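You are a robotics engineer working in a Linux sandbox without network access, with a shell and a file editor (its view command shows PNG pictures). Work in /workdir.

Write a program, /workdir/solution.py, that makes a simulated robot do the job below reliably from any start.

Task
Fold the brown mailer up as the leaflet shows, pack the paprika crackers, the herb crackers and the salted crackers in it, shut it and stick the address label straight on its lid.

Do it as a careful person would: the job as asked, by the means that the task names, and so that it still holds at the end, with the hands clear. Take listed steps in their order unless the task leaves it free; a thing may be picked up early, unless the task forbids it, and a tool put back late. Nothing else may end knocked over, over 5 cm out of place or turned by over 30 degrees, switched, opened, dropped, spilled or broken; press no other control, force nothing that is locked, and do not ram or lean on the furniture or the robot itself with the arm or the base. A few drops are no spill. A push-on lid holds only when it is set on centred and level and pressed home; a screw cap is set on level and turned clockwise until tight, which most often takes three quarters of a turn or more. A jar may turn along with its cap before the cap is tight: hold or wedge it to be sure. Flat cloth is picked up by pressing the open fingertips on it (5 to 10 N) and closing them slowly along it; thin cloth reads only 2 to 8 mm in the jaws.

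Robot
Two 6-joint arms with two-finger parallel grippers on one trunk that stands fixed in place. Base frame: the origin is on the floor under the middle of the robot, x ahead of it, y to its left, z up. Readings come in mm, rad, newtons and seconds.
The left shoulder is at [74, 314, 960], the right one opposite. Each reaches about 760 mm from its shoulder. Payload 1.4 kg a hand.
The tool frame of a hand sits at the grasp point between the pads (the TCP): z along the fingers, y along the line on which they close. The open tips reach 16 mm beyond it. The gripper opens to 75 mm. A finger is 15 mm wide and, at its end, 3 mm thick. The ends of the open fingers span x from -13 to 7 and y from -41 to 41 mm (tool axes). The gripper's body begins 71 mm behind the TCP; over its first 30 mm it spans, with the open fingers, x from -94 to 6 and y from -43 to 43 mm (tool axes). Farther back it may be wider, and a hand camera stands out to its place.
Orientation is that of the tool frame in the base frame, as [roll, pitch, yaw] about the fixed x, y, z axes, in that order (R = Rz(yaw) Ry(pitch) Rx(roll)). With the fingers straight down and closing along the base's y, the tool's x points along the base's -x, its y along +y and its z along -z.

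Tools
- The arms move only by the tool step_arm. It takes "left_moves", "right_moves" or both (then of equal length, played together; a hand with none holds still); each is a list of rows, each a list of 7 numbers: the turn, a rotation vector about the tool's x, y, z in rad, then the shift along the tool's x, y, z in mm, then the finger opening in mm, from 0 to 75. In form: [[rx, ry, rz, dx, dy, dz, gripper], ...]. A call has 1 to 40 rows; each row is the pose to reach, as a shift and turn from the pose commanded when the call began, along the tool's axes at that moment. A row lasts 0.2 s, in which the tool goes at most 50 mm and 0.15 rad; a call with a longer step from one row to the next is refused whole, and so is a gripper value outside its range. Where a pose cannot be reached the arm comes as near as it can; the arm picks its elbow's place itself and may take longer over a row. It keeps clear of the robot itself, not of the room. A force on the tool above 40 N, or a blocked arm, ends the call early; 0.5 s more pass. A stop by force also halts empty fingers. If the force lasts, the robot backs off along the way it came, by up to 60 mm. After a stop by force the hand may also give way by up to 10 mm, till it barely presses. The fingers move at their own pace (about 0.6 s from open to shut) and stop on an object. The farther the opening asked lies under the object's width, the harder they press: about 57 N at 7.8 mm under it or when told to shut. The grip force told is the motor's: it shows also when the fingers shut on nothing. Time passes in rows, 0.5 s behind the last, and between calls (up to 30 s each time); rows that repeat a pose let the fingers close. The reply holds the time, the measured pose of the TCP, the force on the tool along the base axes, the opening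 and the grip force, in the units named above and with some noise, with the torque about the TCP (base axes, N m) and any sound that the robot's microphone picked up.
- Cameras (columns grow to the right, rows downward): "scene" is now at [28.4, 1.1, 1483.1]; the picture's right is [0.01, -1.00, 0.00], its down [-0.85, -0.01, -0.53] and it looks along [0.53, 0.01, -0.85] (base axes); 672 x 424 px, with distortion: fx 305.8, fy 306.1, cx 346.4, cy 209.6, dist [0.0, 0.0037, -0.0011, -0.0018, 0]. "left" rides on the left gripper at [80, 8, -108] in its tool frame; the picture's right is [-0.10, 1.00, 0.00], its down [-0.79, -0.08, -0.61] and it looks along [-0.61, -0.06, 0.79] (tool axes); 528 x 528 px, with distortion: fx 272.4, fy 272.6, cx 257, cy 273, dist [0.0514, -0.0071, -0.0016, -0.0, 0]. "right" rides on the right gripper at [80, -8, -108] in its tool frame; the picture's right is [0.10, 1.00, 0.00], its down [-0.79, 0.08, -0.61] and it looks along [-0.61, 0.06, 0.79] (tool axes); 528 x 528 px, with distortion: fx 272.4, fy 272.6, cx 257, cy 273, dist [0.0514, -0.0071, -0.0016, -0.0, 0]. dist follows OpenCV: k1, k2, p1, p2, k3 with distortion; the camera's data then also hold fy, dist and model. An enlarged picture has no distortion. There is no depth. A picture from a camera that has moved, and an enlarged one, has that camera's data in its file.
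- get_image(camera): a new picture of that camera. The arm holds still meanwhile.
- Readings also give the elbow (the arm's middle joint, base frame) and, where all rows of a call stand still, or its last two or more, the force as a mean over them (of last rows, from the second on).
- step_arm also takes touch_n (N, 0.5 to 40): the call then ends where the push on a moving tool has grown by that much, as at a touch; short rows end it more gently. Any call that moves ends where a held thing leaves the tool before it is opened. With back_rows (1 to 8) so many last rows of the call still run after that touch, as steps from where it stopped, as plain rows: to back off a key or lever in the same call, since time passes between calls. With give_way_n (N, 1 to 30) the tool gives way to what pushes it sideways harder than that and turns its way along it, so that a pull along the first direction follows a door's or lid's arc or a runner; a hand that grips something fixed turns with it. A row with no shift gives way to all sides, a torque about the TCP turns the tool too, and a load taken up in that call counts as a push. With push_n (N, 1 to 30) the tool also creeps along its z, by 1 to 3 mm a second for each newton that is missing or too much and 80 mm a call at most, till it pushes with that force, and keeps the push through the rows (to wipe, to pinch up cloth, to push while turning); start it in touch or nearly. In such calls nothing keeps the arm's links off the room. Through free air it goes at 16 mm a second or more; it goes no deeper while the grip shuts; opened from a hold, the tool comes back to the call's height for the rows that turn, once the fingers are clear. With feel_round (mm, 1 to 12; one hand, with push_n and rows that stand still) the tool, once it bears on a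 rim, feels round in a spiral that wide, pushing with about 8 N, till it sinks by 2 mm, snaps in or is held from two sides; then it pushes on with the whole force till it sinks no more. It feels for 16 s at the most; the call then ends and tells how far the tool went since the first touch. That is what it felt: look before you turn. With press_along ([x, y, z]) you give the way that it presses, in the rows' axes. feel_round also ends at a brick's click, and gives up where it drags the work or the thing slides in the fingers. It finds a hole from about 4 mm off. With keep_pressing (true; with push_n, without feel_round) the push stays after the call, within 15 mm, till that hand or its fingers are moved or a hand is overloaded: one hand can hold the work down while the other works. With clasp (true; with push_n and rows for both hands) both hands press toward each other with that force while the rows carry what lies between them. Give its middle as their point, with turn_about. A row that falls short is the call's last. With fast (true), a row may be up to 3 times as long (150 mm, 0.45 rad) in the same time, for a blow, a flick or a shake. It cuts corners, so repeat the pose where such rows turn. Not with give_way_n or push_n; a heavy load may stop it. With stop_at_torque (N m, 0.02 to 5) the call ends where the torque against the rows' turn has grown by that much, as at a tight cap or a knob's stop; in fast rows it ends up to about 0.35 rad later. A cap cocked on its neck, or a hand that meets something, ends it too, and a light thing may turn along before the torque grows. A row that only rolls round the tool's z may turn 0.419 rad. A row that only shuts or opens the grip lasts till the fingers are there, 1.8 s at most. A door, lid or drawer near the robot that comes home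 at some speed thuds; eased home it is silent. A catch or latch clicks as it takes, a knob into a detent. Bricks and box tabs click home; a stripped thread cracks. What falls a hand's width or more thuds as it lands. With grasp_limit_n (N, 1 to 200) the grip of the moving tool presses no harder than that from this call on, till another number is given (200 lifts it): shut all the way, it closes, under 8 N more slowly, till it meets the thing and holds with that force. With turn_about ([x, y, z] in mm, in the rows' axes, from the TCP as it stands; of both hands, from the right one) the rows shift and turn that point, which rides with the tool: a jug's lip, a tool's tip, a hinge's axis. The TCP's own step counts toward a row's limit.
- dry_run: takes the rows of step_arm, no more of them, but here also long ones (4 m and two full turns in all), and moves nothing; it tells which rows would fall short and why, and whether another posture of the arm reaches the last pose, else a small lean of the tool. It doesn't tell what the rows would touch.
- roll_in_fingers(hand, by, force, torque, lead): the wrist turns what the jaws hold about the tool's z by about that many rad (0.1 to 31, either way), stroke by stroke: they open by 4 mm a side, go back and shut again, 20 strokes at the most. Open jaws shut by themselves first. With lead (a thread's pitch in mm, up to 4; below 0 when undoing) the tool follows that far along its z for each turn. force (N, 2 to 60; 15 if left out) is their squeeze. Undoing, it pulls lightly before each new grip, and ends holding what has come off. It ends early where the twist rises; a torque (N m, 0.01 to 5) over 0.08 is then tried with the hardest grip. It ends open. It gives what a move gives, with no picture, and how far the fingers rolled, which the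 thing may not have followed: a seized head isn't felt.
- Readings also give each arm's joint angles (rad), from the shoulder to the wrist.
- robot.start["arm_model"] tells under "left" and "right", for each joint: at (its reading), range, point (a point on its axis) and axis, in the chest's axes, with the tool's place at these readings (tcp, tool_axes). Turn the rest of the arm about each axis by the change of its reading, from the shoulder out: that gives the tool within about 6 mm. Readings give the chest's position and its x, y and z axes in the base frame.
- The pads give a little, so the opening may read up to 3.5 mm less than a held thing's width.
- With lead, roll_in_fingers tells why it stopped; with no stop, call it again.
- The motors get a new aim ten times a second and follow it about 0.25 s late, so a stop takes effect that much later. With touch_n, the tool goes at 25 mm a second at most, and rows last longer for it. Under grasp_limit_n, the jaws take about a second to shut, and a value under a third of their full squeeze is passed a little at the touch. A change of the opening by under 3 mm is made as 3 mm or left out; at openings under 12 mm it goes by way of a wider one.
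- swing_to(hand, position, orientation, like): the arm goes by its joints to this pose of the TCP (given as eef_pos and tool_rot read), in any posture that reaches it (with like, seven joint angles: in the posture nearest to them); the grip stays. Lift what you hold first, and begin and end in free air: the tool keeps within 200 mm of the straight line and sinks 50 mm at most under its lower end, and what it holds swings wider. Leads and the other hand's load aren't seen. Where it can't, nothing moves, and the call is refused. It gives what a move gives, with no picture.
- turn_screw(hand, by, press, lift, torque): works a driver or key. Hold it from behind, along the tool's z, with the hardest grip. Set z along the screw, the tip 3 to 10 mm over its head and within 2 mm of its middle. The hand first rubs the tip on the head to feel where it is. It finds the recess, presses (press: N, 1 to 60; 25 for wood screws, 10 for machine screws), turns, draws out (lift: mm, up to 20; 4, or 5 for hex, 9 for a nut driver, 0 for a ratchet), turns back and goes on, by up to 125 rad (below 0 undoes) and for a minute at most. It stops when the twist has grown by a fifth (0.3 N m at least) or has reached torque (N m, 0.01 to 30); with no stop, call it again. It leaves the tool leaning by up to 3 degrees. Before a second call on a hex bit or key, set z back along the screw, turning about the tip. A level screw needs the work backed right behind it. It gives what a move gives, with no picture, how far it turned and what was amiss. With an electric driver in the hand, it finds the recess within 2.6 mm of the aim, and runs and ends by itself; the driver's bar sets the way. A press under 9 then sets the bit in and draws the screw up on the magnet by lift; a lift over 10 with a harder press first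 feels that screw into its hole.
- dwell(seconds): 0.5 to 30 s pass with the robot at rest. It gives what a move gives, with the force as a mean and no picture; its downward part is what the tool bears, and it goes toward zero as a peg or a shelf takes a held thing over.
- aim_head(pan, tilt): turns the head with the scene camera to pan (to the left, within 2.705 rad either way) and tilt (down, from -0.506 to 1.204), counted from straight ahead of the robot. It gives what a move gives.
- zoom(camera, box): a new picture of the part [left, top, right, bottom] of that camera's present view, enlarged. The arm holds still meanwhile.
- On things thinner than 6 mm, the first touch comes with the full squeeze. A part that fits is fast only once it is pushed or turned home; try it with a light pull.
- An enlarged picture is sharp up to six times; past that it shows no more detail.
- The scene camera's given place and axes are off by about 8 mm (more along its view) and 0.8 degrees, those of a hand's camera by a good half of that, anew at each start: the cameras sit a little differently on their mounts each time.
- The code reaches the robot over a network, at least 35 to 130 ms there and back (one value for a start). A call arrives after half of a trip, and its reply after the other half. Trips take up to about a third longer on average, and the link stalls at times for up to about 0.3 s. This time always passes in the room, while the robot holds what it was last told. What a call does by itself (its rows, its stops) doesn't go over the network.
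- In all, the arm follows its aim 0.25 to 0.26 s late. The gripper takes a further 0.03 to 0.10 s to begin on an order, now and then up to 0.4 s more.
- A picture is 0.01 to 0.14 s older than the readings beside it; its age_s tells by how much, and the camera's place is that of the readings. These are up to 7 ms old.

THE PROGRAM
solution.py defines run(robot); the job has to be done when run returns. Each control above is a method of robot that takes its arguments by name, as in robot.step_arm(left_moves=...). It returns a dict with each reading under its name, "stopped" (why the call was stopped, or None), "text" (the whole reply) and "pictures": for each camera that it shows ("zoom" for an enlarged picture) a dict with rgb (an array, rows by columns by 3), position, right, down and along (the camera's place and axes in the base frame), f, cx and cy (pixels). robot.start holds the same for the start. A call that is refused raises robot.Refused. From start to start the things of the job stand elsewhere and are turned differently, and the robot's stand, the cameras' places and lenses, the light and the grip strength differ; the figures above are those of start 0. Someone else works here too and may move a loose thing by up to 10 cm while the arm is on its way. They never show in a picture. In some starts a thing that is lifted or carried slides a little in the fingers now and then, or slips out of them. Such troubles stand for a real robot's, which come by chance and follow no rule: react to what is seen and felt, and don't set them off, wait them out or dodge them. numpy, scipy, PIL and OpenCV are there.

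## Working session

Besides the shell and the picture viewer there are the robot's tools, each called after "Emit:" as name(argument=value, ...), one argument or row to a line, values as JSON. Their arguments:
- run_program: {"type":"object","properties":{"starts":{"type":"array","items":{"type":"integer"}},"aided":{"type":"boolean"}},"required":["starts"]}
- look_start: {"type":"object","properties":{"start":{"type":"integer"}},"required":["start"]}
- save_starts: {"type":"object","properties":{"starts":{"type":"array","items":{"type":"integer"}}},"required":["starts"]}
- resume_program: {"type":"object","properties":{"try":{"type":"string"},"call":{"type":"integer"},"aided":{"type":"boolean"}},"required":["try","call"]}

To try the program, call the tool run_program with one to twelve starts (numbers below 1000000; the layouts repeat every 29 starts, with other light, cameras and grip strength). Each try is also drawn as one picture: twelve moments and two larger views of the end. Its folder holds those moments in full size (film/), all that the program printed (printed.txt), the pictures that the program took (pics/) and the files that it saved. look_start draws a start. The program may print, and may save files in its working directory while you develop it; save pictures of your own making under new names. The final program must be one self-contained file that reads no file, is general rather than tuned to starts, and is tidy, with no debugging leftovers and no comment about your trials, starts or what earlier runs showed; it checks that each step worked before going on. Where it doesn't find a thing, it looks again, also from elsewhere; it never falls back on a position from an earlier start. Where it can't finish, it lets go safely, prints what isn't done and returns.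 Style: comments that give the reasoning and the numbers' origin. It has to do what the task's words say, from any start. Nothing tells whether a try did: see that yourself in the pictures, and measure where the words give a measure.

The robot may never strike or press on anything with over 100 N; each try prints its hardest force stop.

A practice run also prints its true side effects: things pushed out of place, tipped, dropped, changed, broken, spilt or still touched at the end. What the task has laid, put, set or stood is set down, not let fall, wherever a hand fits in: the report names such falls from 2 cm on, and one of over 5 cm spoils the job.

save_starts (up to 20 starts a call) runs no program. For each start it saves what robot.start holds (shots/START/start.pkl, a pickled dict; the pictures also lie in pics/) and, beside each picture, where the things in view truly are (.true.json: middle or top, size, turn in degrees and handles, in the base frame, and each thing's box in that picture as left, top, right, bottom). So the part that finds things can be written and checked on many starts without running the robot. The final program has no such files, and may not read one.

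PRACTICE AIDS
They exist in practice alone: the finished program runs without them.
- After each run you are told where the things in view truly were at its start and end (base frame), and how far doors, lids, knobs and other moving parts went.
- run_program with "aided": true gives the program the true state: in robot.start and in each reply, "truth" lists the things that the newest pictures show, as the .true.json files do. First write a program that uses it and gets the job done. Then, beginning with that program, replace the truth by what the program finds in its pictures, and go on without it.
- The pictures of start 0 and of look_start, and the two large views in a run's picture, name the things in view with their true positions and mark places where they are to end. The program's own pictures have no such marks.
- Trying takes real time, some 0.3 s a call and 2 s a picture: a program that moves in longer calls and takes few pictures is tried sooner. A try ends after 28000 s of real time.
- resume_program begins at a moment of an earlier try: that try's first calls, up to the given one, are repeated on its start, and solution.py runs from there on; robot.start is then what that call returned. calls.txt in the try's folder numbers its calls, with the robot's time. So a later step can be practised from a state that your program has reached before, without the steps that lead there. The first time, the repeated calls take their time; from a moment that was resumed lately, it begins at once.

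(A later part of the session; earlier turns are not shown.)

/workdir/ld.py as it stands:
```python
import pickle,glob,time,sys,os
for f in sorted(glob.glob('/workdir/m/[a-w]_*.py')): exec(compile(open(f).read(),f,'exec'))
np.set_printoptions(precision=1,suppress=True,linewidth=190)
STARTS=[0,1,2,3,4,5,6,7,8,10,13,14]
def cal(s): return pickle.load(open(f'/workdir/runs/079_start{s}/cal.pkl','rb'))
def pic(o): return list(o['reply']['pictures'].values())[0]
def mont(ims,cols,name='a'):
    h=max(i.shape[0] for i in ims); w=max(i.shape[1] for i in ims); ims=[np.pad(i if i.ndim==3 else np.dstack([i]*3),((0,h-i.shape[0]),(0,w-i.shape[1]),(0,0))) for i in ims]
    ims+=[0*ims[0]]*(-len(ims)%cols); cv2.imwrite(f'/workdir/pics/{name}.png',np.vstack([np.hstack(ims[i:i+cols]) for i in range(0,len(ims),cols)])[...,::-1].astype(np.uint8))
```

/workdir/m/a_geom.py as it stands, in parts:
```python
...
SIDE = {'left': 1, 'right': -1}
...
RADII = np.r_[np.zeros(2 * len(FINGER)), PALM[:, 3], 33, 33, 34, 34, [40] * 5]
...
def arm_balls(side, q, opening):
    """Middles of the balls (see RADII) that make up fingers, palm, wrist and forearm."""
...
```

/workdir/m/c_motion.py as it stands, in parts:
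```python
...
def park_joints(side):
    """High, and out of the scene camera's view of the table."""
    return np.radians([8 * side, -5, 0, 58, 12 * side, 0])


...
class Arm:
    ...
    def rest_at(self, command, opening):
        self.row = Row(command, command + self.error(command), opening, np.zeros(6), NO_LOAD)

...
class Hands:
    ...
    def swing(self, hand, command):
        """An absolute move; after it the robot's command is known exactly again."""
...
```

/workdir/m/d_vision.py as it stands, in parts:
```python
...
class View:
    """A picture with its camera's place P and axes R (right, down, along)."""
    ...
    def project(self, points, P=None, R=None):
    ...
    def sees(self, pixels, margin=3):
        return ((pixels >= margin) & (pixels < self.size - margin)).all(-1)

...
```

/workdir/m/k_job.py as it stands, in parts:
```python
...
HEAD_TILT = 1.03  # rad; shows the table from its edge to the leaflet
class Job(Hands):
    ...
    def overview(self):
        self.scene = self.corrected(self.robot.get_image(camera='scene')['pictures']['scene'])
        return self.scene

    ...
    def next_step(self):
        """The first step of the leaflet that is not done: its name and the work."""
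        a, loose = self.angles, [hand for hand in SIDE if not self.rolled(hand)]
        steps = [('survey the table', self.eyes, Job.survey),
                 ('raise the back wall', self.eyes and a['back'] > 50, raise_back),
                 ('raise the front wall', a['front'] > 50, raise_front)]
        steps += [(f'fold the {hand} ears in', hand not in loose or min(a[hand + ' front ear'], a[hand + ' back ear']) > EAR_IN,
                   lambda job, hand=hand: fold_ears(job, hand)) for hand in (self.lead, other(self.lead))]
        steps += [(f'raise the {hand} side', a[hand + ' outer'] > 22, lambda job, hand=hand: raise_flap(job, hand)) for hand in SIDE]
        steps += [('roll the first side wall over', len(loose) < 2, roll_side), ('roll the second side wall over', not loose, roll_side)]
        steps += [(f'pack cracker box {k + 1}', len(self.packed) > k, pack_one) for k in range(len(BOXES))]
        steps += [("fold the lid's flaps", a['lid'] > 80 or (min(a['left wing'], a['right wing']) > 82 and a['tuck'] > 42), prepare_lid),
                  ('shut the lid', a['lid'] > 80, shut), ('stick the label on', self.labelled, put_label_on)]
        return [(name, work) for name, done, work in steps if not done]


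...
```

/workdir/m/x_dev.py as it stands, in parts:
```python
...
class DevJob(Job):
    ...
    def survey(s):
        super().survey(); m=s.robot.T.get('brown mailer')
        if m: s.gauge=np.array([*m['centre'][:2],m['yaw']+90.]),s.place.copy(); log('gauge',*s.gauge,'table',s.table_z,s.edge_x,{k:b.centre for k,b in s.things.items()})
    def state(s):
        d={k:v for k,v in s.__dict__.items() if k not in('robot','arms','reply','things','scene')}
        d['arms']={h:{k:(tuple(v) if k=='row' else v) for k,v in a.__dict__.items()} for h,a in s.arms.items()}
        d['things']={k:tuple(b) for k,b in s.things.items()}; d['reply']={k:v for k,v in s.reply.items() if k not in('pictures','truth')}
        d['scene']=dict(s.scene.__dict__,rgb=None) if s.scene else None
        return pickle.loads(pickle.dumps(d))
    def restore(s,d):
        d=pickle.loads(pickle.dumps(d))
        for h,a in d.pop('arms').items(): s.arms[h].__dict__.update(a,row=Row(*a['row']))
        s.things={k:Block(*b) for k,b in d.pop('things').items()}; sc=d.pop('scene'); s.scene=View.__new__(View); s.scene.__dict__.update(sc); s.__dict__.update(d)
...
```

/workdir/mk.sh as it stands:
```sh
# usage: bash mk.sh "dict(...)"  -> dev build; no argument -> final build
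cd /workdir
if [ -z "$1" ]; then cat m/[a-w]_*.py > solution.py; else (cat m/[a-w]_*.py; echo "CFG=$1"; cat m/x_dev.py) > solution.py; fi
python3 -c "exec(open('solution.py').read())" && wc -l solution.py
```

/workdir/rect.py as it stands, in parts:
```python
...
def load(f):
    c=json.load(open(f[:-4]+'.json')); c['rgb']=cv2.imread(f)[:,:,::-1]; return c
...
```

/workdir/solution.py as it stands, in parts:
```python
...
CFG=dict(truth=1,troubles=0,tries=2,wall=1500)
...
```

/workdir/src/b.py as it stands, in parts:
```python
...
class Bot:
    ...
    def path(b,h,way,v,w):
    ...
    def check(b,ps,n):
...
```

Emit:
run_program(
  starts=[0,1,2,5],
  aided=true,
)

```text
start 0: the program ran to its end; ended at 75 s after 54 calls; force stops 0; side effects: none; picture: runs/080_start0/film.png
truly, at the start (base frame, mm): brown mailer middle [451.0, -2.0, 741.0], turned -77.0 degrees; paprika crackers middle [433.0, 319.0, 753.0], turned -85.0 degrees; brown mailer inside top [455.0, -1.0, 743.0], turned -77.0 degrees; herb crackers middle [508.0, 321.0, 753.0], turned -92.0 degrees; salted crackers middle [582.0, 324.0, 753.0], turned -86.0 degrees; address label middle [492.0, -350.0, 815.0], turned -90.0 degrees; brown mailer front wall middle [368.0, -22.0, 741.0], turned to 0.0 degrees (shut 90.0, open 0.0); brown mailer right front ear middle [397.0, -138.0, 741.0], turned to -0.0 degrees (shut 90.0, open 0.0); brown mailer left front ear middle [341.0, 95.0, 741.0], turned to -0.0 degrees (shut 90.0, open 0.0); brown mailer right outer wall middle [480.0, -126.0, 741.0], turned to -0.0 degrees (shut 90.0, open 0.0); brown mailer right wall top middle [488.0, -157.0, 741.0], turned to 0.0 degrees (shut 90.0, open 0.0); brown mailer right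 inner wall middle [495.0, -188.0, 741.0], turned to 0.0 degrees (shut 90.0, open 0.0); brown mailer left outer wall middle [421.0, 122.0, 741.0], turned to -0.0 degrees (shut 90.0, open 0.0); brown mailer left wall top middle [414.0, 154.0, 741.0], turned to 0.0 degrees (shut 90.0, open 0.0); order tray middle [508.0, 321.0, 746.0], turned -88.0 degrees; brown mailer back wall middle [534.0, 18.0, 741.0], turned to -0.0 degrees (shut 90.0, open 0.0)
truly, at the end (base frame, mm): brown mailer middle [451.0, -2.0, 741.0], turned -77.0 degrees; paprika crackers middle [433.0, 319.0, 753.0], turned -85.0 degrees; brown mailer inside top [455.0, -1.0, 743.0], turned -77.0 degrees; herb crackers middle [508.0, 321.0, 753.0], turned -92.0 degrees; salted crackers middle [582.0, 324.0, 753.0], turned -86.0 degrees; address label middle [492.0, -350.0, 815.0], turned -90.0 degrees; label feeder middle [535.0, -350.0, 777.0], turned -90.0 degrees; order tray middle [508.0, 321.0, 746.0], turned -88.0 degrees; brown mailer left inner wall middle [406.0, 185.0, 741.0], turned to 0.0 degrees (shut 90.0, open 0.0); brown mailer right inner wall middle [495.0, -188.0, 741.0], turned to 0.0 degrees (shut 90.0, open 0.0); brown mailer left wall top middle [414.0, 154.0, 741.0], turned to 0.0 degrees (shut 90.0, open 0.0); brown mailer right wall top middle [488.0, -157.0, 741.0], turned to 0.0 degrees (shut 90.0, open 0.0); brown mailer right front ear middle [397.0, -138.0, 741.0], turned to -0.0 degrees (shut 90.0, open 0.0); brown mailer left outer wall middle [421.0, 122.0, 741.0], turned to -0.0 degrees (shut 90.0, open 0.0); brown mailer left back ear middle [505.0, 134.0, 741.0], turned to 0.0 degrees (shut 90.0, open 0.0); brown mailer right outer wall middle [480.0, -126.0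, 741.0], turned to -0.0 degrees (shut 90.0, open 0.0)
truly, parts that move: brown mailer front wall turns from 90 (shut) to 0 (open) degrees: 0 at the start, 0 to 0 on the way, 0 at the end; brown mailer right front ear turns from 90 (shut) to 0 (open) degrees: -0 at the start, -0 to -0 on the way, -0 at the end; brown mailer left front ear turns from 90 (shut) to 0 (open) degrees: -0 at the start, -0 to -0 on the way, -0 at the end; brown mailer right outer wall turns from 90 (shut) to 0 (open) degrees: -0 at the start, -0 to -0 on the way, -0 at the end; brown mailer right wall top turns from 90 (shut) to 0 (open) degrees: 0 at the start, 0 to 0 on the way, 0 at the end; brown mailer right inner wall turns from 90 (shut) to 0 (open) degrees: 0 at the start, 0 to 0 on the way, 0 at the end; brown mailer left outer wall turns from 90 (shut) to 0 (open) degrees: -0 at the start, -0 to -0 on the way, -0 at the end; brown mailer left wall top turns from 90 (shut) to 0 (open) degrees: 0 at the start, 0 to 0 on the way, 0 at the end
y", line 1979, in look_afresh
    self.look(*self.angles)
    ~~~~~~~~~^^^^^^^^^^^^^^
  File "solution.py", line 2165, in look
    log(s.robot.n,'LOOK',where(),'place err',pl-s.place,' '.join('%s %d>%d'%(short(k),s.angles[k],v) for k,v in a.items() if abs(v-s.angles[k])>5))
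                                             ~~^~~~~~~~
TypeError: unsupported operand type(s) for -: 'NoneType' and 'float'

start 1: the program ran to its end; ended at 74 s after 54 calls; force stops 0; side effects: none; picture: runs/080_start1/film.png
truly, at the start (base frame, mm): brown mailer middle [408.0, -48.0, 741.0], turned -93.0 degrees; paprika crackers middle [403.0, 325.0, 753.0], turned -85.0 degrees; brown mailer inside top [412.0, -48.0, 743.0], turned -93.0 degrees; herb crackers middle [478.0, 328.0, 753.0], turned -92.0 degrees; salted crackers middle [553.0, 331.0, 753.0], turned -86.0 degrees; address label middle [424.0, -404.0, 815.0], turned -94.0 degrees; brown mailer front wall middle [323.0, -44.0, 741.0], turned to 0.0 degrees (shut 90.0, open 0.0); brown mailer right front ear middle [319.0, -164.0, 741.0], turned to -0.0 degrees (shut 90.0, open 0.0); brown mailer right outer wall middle [402.0, -175.0, 741.0], turned to -0.0 degrees (shut 90.0, open 0.0); brown mailer right wall top middle [401.0, -208.0, 741.0], turned to 0.0 degrees (shut 90.0, open 0.0); brown mailer left inner wall middle [417.0, 144.0, 741.0], turned to 0.0 degrees (shut 90.0, open 0.0); brown mailer right inner wall middle [400.0, -239.0, 741.0], turned to 0.0 degrees (shut 90.0, open 0.0); brown mailer left wall top middle [415.0, 112.0, 741.0], turned to 0.0 degrees (shut 90.0, open 0.0); brown mailer left front ear middle [329.0, 76.0, 741.0], turned to -0.0 degrees (shut 90.0, open 0.0); brown mailer back wall middle [494.0, -52.0, 741.0], turned to -0.0 degrees (shut 90.0, open 0.0); brown mailer right back ear middle [487.0, -171.0, 741.0], turned to 0.0 degrees (shut 90.0, open 0.0)
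truly, at the end (base frame, mm): brown mailer middle [408.0, -48.0, 741.0], turned -93.0 degrees; paprika crackers middle [403.0, 325.0, 753.0], turned -85.0 degrees; brown mailer inside top [412.0, -48.0, 743.0], turned -93.0 degrees; herb crackers middle [478.0, 328.0, 753.0], turned -92.0 degrees; salted crackers middle [553.0, 331.0, 753.0], turned -86.0 degrees; address label middle [424.0, -404.0, 815.0], turned -94.0 degrees; label feeder middle [467.0, -407.0, 777.0], turned -94.0 degrees; order tray middle [478.0, 328.0, 746.0], turned -88.0 degrees; brown mailer right inner wall middle [400.0, -239.0, 741.0], turned to 0.0 degrees (shut 90.0, open 0.0); brown mailer right wall top middle [401.0, -208.0, 741.0], turned to 0.0 degrees (shut 90.0, open 0.0); brown mailer right outer wall middle [402.0, -175.0, 741.0], turned to -0.0 degrees (shut 90.0, open 0.0); brown mailer left inner wall middle [417.0, 144.0, 741.0], turned to 0.0 degrees (shut 90.0, open 0.0); brown mailer right front ear middle [319.0, -164.0, 741.0], turned to -0.0 degrees (shut 90.0, open 0.0); brown mailer right back ear middle [487.0, -171.0, 741.0], turned to 0.0 degrees (shut 90.0, open 0.0); brown mailer left wall top middle [415.0, 112.0, 741.0], turned to 0.0 degrees (shut 90.0, open 0.0)
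truly, parts that move: brown mailer front wall turns from 90 (shut) to 0 (open) degrees: 0 at the start, 0 to 0 on the way, 0 at the end; brown mailer right front ear turns from 90 (shut) to 0 (open) degrees: -0 at the start, -0 to -0 on the way, -0 at the end; brown mailer right outer wall turns from 90 (shut) to 0 (open) degrees: -0 at the start, -0 to -0 on the way, -0 at the end; brown mailer right wall top turns from 90 (shut) to 0 (open) degrees: 0 at the start, 0 to 0 on the way, 0 at the end; brown mailer left inner wall turns from 90 (shut) to 0 (open) degrees: 0 at the start, 0 to 0 on the way, 0 at the end; brown mailer right inner wall turns from 90 (shut) to 0 (open) degrees: 0 at the start, 0 to 0 on the way, 0 at the end; brown mailer left wall top turns from 90 (shut) to 0 (open) degrees: 0 at the start, 0 to 0 on the way, 0 at the end; brown mailer left front ear turns from 90 (shut) to 0 (open) degrees: -0 at the start, -0 to -0 on the way, -0 at the end
y", line 1979, in look_afresh
    self.look(*self.angles)
    ~~~~~~~~~^^^^^^^^^^^^^^
  File "solution.py", line 2165, in look
    log(s.robot.n,'LOOK',where(),'place err',pl-s.place,' '.join('%s %d>%d'%(short(k),s.angles[k],v) for k,v in a.items() if abs(v-s.angles[k])>5))
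                                             ~~^~~~~~~~
TypeError: unsupported operand type(s) for -: 'NoneType' and 'float'

start 2: the program ran to its end; ended at 74 s after 54 calls; force stops 0; side effects: none; picture: runs/080_start2/film.png
truly, at the start (base frame, mm): brown mailer middle [477.0, 116.0, 741.0], turned -82.0 degrees; paprika crackers middle [440.0, 447.0, 753.0], turned -80.0 degrees; brown mailer inside top [481.0, 117.0, 743.0], turned -82.0 degrees; herb crackers middle [515.0, 456.0, 753.0], turned -87.0 degrees; salted crackers middle [589.0, 466.0, 753.0], turned -81.0 degrees; address label middle [420.0, -218.0, 815.0], turned -96.0 degrees; brown mailer right front ear middle [411.0, -15.0, 741.0], turned to -0.0 degrees (shut 90.0, open 0.0); brown mailer front wall middle [393.0, 103.0, 741.0], turned to 0.0 degrees (shut 90.0, open 0.0); brown mailer right outer wall middle [496.0, -10.0, 741.0], turned to -0.0 degrees (shut 90.0, open 0.0); brown mailer right wall top middle [500.0, -42.0, 741.0], turned to 0.0 degrees (shut 90.0, open 0.0); brown mailer right inner wall middle [505.0, -74.0, 741.0], turned to 0.0 degrees (shut 90.0, open 0.0); brown mailer left front ear middle [376.0, 222.0, 741.0], turned to -0.0 degrees (shut 90.0, open 0.0); label feeder middle [462.0, -223.0, 777.0], turned -96.0 degrees; brown mailer right back ear middle [578.0, 10.0, 741.0], turned to 0.0 degrees (shut 90.0, open 0.0); brown mailer left outer wall middle [458.0, 242.0, 741.0], turned to -0.0 degrees (shut 90.0, open 0.0); brown mailer back wall middle [562.0, 128.0, 741.0], turned to -0.0 degrees (shut 90.0, open 0.0)
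truly, at the end (base frame, mm): brown mailer middle [477.0, 116.0, 741.0], turned -82.0 degrees; paprika crackers middle [440.0, 447.0, 753.0], turned -80.0 degrees; brown mailer inside top [481.0, 117.0, 743.0], turned -82.0 degrees; herb crackers middle [515.0, 456.0, 753.0], turned -87.0 degrees; salted crackers middle [589.0, 466.0, 753.0], turned -81.0 degrees; address label middle [420.0, -218.0, 815.0], turned -96.0 degrees; spice jar middle [420.0, -473.0, 1340.0], turned 168.0 degrees; brown mailer left inner wall middle [449.0, 306.0, 741.0], turned to 0.0 degrees (shut 90.0, open 0.0); label feeder middle [462.0, -223.0, 777.0], turned -96.0 degrees; brown mailer left wall top middle [454.0, 274.0, 741.0], turned to 0.0 degrees (shut 90.0, open 0.0); order tray middle [515.0, 456.0, 746.0], turned -83.0 degrees; brown mailer left outer wall middle [458.0, 242.0, 741.0], turned to -0.0 degrees (shut 90.0, open 0.0); brown mailer left front ear middle [376.0, 222.0, 741.0], turned to -0.0 degrees (shut 90.0, open 0.0); brown mailer left back ear middle [543.0, 247.0, 741.0], turned to 0.0 degrees (shut 90.0, open 0.0); brown mailer left lid wing middle [630.0, 248.0, 741.0], turned to 0.0 degrees (shut 90.0, open 0.0); brown mailer front wall middle [393.0, 103.0, 741.0], turned to 0.0 degrees (shut 90.0, open 0.0)
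truly, parts that move: brown mailer right front ear turns from 90 (shut) to 0 (open) degrees: -0 at the start, -0 to -0 on the way, -0 at the end; brown mailer front wall turns from 90 (shut) to 0 (open) degrees: 0 at the start, 0 to 0 on the way, 0 at the end; brown mailer right outer wall turns from 90 (shut) to 0 (open) degrees: -0 at the start, -0 to -0 on the way, -0 at the end; brown mailer right wall top turns from 90 (shut) to 0 (open) degrees: 0 at the start, 0 to 0 on the way, 0 at the end; brown mailer right inner wall turns from 90 (shut) to 0 (open) degrees: 0 at the start, 0 to 0 on the way, 0 at the end; brown mailer left front ear turns from 90 (shut) to 0 (open) degrees: -0 at the start, -0 to -0 on the way, -0 at the end; brown mailer right back ear turns from 90 (shut) to 0 (open) degrees: 0 at the start, 0 to 0 on the way, 0 at the end; brown mailer left outer wall turns from 90 (shut) to 0 (open) degrees: -0 at the start, -0 to -0 on the way, -0 at the end
y", line 1979, in look_afresh
    self.look(*self.angles)
    ~~~~~~~~~^^^^^^^^^^^^^^
  File "solution.py", line 2165, in look
    log(s.robot.n,'LOOK',where(),'place err',pl-s.place,' '.join('%s %d>%d'%(short(k),s.angles[k],v) for k,v in a.items() if abs(v-s.angles[k])>5))
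                                             ~~^~~~~~~~
TypeError: unsupported operand type(s) for -: 'NoneType' and 'float'

start 5: the program ran to its end; ended at 74 s after 54 calls; force stops 0; side effects: none; picture: runs/080_start5/film.png
truly, at the start (base frame, mm): brown mailer middle [450.0, -120.0, 741.0], turned -90.0 degrees; paprika crackers middle [415.0, 313.0, 753.0], turned -174.0 degrees; brown mailer inside top [454.0, -120.0, 743.0], turned -90.0 degrees; herb crackers middle [419.0, 238.0, 753.0], turned 179.0 degrees; salted crackers middle [422.0, 163.0, 753.0], turned -175.0 degrees; address label middle [442.0, -450.0, 815.0], turned -90.0 degrees; brown mailer right front ear middle [366.0, -240.0, 741.0], turned to -0.0 degrees (shut 90.0, open 0.0); brown mailer front wall middle [365.0, -120.0, 741.0], turned to 0.0 degrees (shut 90.0, open 0.0); brown mailer right outer wall middle [450.0, -248.0, 741.0], turned to -0.0 degrees (shut 90.0, open 0.0); brown mailer right wall top middle [450.0, -280.0, 741.0], turned to 0.0 degrees (shut 90.0, open 0.0); brown mailer right inner wall middle [450.0, -312.0, 741.0], turned to 0.0 degrees (shut 90.0, open 0.0); brown mailer left front ear middle [366.0, 0.0, 741.0], turned to -0.0 degrees (shut 90.0, open 0.0); brown mailer right back ear middle [534.0, -240.0, 741.0], turned to 0.0 degrees (shut 90.0, open 0.0); brown mailer back wall middle [536.0, -120.0, 741.0], turned to -0.0 degrees (shut 90.0, open 0.0); brown mailer left outer wall middle [450.0, 8.0, 741.0], turned to -0.0 degrees (shut 90.0, open 0.0); brown mailer left wall top middle [450.0, 40.0, 741.0], turned to 0.0 degrees (shut 90.0, open 0.0)
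truly, at the end (base frame, mm): brown mailer middle [450.0, -120.0, 741.0], turned -90.0 degrees; paprika crackers middle [415.0, 313.0, 753.0], turned -174.0 degrees; brown mailer inside top [454.0, -120.0, 743.0], turned -90.0 degrees; herb crackers middle [419.0, 238.0, 753.0], turned 179.0 degrees; salted crackers middle [422.0, 163.0, 753.0], turned -175.0 degrees; address label middle [442.0, -450.0, 815.0], turned -90.0 degrees; label feeder middle [485.0, -450.0, 777.0], turned -90.0 degrees; brown mailer right inner wall middle [450.0, -312.0, 741.0], turned to 0.0 degrees (shut 90.0, open 0.0); brown mailer right wall top middle [450.0, -280.0, 741.0], turned to 0.0 degrees (shut 90.0, open 0.0); order tray middle [419.0, 238.0, 746.0], turned -177.0 degrees; brown mailer right front ear middle [366.0, -240.0, 741.0], turned to -0.0 degrees (shut 90.0, open 0.0); brown mailer right outer wall middle [450.0, -248.0, 741.0], turned to -0.0 degrees (shut 90.0, open 0.0); brown mailer right back ear middle [534.0, -240.0, 741.0], turned to 0.0 degrees (shut 90.0, open 0.0); brown mailer front wall middle [365.0, -120.0, 741.0], turned to 0.0 degrees (shut 90.0, open 0.0); brown mailer right lid wing middle [620.0, -228.0, 741.0], turned to 0.0 degrees (shut 90.0, open 0.0)
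truly, parts that move: brown mailer right front ear turns from 90 (shut) to 0 (open) degrees: -0 at the start, -0 to -0 on the way, -0 at the end; brown mailer front wall turns from 90 (shut) to 0 (open) degrees: 0 at the start, 0 to 0 on the way, 0 at the end; brown mailer right outer wall turns from 90 (shut) to 0 (open) degrees: -0 at the start, -0 to -0 on the way, -0 at the end; brown mailer right wall top turns from 90 (shut) to 0 (open) degrees: 0 at the start, 0 to 0 on the way, 0 at the end; brown mailer right inner wall turns from 90 (shut) to 0 (open) degrees: 0 at the start, 0 to 0 on the way, 0 at the end; brown mailer left front ear turns from 90 (shut) to 0 (open) degrees: -0 at the start, -0 to -0 on the way, -0 at the end; brown mailer right back ear turns from 90 (shut) to 0 (open) degrees: 0 at the start, 0 to 0 on the way, 0 at the end; brown mailer back wall turns from 90 (shut) to 0 (open) degrees: -0 at the start, -0 to -0 on the way, -0 at the end
y", line 1979, in look_afresh
    self.look(*self.angles)
    ~~~~~~~~~^^^^^^^^^^^^^^
  File "solution.py", line 2165, in look
    log(s.robot.n,'LOOK',where(),'place err',pl-s.place,' '.join('%s %d>%d'%(short(k),s.angles[k],v) for k,v in a.items() if abs(v-s.angles[k])>5))
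                                             ~~^~~~~~~~
TypeError: unsupported operand type(s) for -: 'NoneType' and 'float'
```

```bash
cd /workdir; sed -i "s/self.eyes, Job.survey)/self.eyes, lambda job: job.survey())/" m/k_job.py; python3 - <<'EOF'
import pickle,glob,json
for s in (0,2,5):
    d=pickle.load(open(f'/workdir/runs/079_start{s}/cal.pkl','rb')); print([len(o['reply'].get('truth',[])) for o in d['out']])
for f in sorted(glob.glob('/workdir/runs/079_start*/cal.pkl')):
    d=pickle.load(open(f,'rb')); print(f[14:26],[(k,t['centre'],t.get('size')) for k,t in d['truth'].items() if 'mailer' not in k and 'crackers' not in k and 'label' not in k and 'tray' not in k])
EOF
ls runs/080_start2 runs/080_start2/film
```

```text
[16, 16, 16, 16, 16, 16, 16, 16, 16, 16, 16, 16, 16, 16, 16, 16, 16, 16, 16, 16, 16, 16, 16, 16, 16, 16, 16, 16]
[16, 14, 14, 14, 14, 16, 16, 16, 16, 16, 16, 16, 16, 16, 16, 16, 16, 16, 16, 16, 16, 16, 16, 16, 16, 16, 16, 16]
[16, 14, 14, 14, 14, 16, 16, 16, 16, 16, 16, 16, 16, 16, 16, 16, 16, 16, 16, 16, 16, 16, 16, 16, 16, 16, 16, 14]
079_start0/c []
079_start1/c []
079_start10/ []
079_start13/ []
079_start14/ [('spice jar', [420.0, -473.0, 1340.0], [43.0, 43.0, 100.0])]
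079_start2/c [('spice jar', [420.0, -473.0, 1340.0], [43.0, 43.0, 100.0]), ('lid', [326.0, -469.0, 1384.0], [39.0, 39.0, 18.0])]
079_start3/c []
079_start4/c []
079_start5/c []
079_start6/c []
079_start7/c []
079_start8/c []
runs/080_start2:
calls.txt
check.pkl
data.pkl
film
film.png
log.txt
pics
printed.txt
solution.py

runs/080_start2/film:
00_0s.png
01_4s.png
02_18s.png
03_25s.png
04_30s.png
05_38s.png
06_48s.png
07_54s.png
08_61s.png
09_68s.png
10_74s.png
11_74s.png
```

View /workdir/runs/080_start2/film.png

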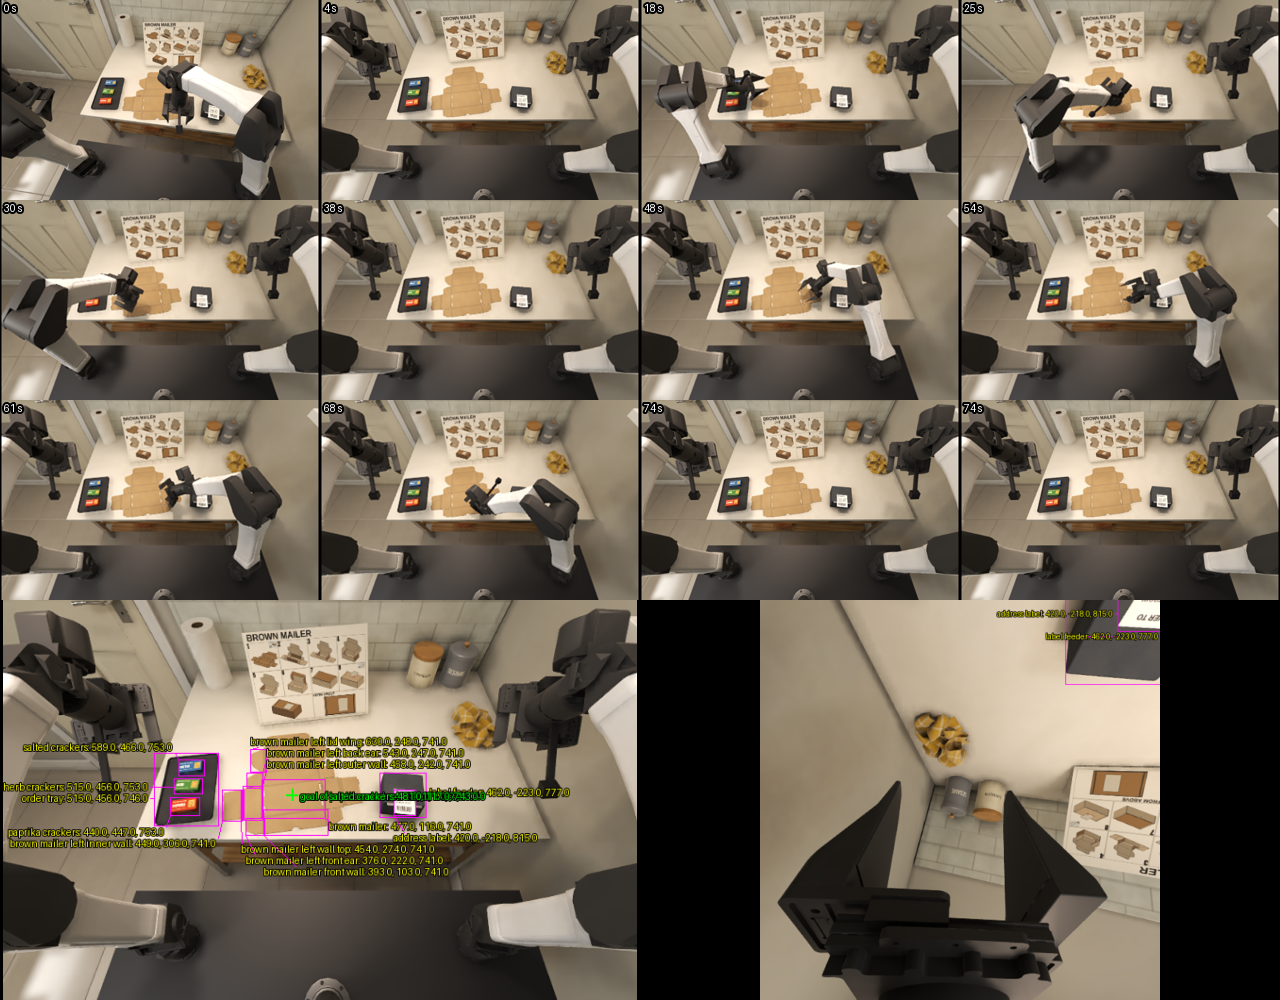

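```bash
cd /workdir; python3 - <<'EOF'
exec(open('ld.py').read())
ims=[cv2.imread('runs/080_start2/film/07_54s.png')[...,::-1]]
for s in (2,14):
    d=cal(s)
    for o in d['out']:
        if o['tag']=='right' and any(t['name'] in('spice jar','lid') for t in o['reply']['truth']):
            v=View(pic(o)); 
            if v.sees(v.project(np.array([420,-473,1340.]))) and (np.array([420,-473,1340.])-v.P)@v.R[:,2]>0: ims.append(v.rgb); print(s,v.P,v.project(np.array([420,-473,1340.])))
mont(ims[:4],2); print(len(ims))
for side in (-1,):
    b=arm_balls(side,park_joints(side),75); print(b[-9:], (b[:,1]-RADII).min())
EOF
```

```text
1
[[ 374.8 -344.2 1273.3]
 [ 393.  -346.8 1287.1]
 [ 293.5 -332.8 1304.1]
 [ 315.6 -335.9 1274.6]
 [ 265.2 -328.8 1294.4]
 [ 222.6 -322.8 1279.8]
 [ 175.3 -316.2 1263.6]
 [ 128.  -309.6 1247.3]
 [  57.  -299.6 1223. ]] -435.7733316454342
```

View /workdir/pics/a.png

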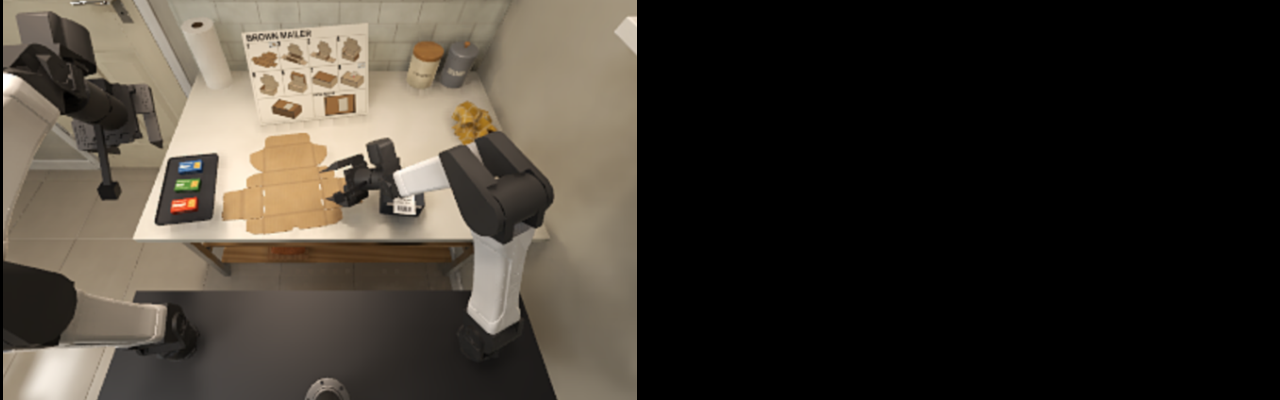

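```bash
cd /workdir; python3 - <<'EOF'
p='m/x_dev.py'; s=open(p).read()
s=s.replace("""        super().survey(); m=s.robot.T.get('brown mailer')
""","""        key='/workdir/cache/%d_%d_%d.pkl'%tuple(np.round(s.robot.start['left_eef_pos'])+np.round(s.robot.start['right_eef_pos']))
        key=key.replace('.pkl','_%d.pkl'%int(s.robot.start['pictures']['scene']['f']*10))
        if CFG.get('cache') and os.path.exists(key):
            for hand in sorted(SIDE, key=lambda hand: -SIDE[hand] * s.reply[hand + '_eef_pos'][1]): s.swing(hand,park_joints(SIDE[hand]))
            s.robot.aim_head(pan=0,tilt=HEAD_TILT); rows={h:a.row for h,a in s.arms.items()}; rep=s.reply
            s.restore(pickle.load(open(key,'rb'))); s.reply=rep; s.overview()
            for h,a in s.arms.items(): a.rest_at(rows[h].command,75)
        else:
            super().survey(); pickle.dump(s.state(),open('survey.pkl','wb')); open('key.txt','w').write(key)
        m=s.robot.T.get('brown mailer')
""")
open(p,'w').write(s)
EOF
mkdir -p cache; cat > cache.py <<'EOF'
import glob,shutil
for f in glob.glob('/workdir/runs/*/key.txt'): shutil.copy(f.replace('key.txt','survey.pkl'),open(f).read())
EOF
python3 - <<'EOF'
import pickle,numpy as np
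def loads(path):
    with open(path,'rb') as f:
        while True:
            try: yield pickle.load(f)
            except EOFError: return
for s in (0,1,2,5):
    st=pickle.load(open(f'/workdir/runs/079_start{s}/cal.pkl','rb'))['out'][0]['reply']
    key='/workdir/cache/%d_%d_%d.pkl'%tuple(np.round(st['left_eef_pos'])+np.round(st['right_eef_pos'])); key=key.replace('.pkl','_%d.pkl'%int(st['pictures']['scene']['f']*10))
    r=list(loads(f'/workdir/runs/080_start{s}/check.pkl')); print(key,r[1][:2],r[1][2]['place'],r[1][2]['table_z'],r[1][2]['edge_x'],r[1][2]['reply']['time']); pickle.dump(r[1][2],open(key,'wb'))
EOF
bash mk.sh "dict(truth=1,troubles=0,tries=2,wall=1200,cache=1)"
```

```text
/workdir/cache/540_482_1965_3058.pkl (53, 'raise the back wall') [441.92544934  -3.78045611  13.10534385] 740.4933395905362 327.0 72.6
/workdir/cache/645_116_1987_3495.pkl (53, 'raise the back wall') [404.97204283 -49.84009322  -2.69554671] 740.4685800145949 282.0 70.5
/workdir/cache/451_526_1979_2879.pkl (53, 'raise the back wall') [466.56050495 114.50997334   8.32932304] 741.7984716700304 325.0 71.9
/workdir/cache/616_272_1952_3435.pkl (53, 'raise the back wall') [ 448.44250066 -117.14980472    0.49296175] 740.7234088907674 284.0 71.5
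2211 solution.py
```

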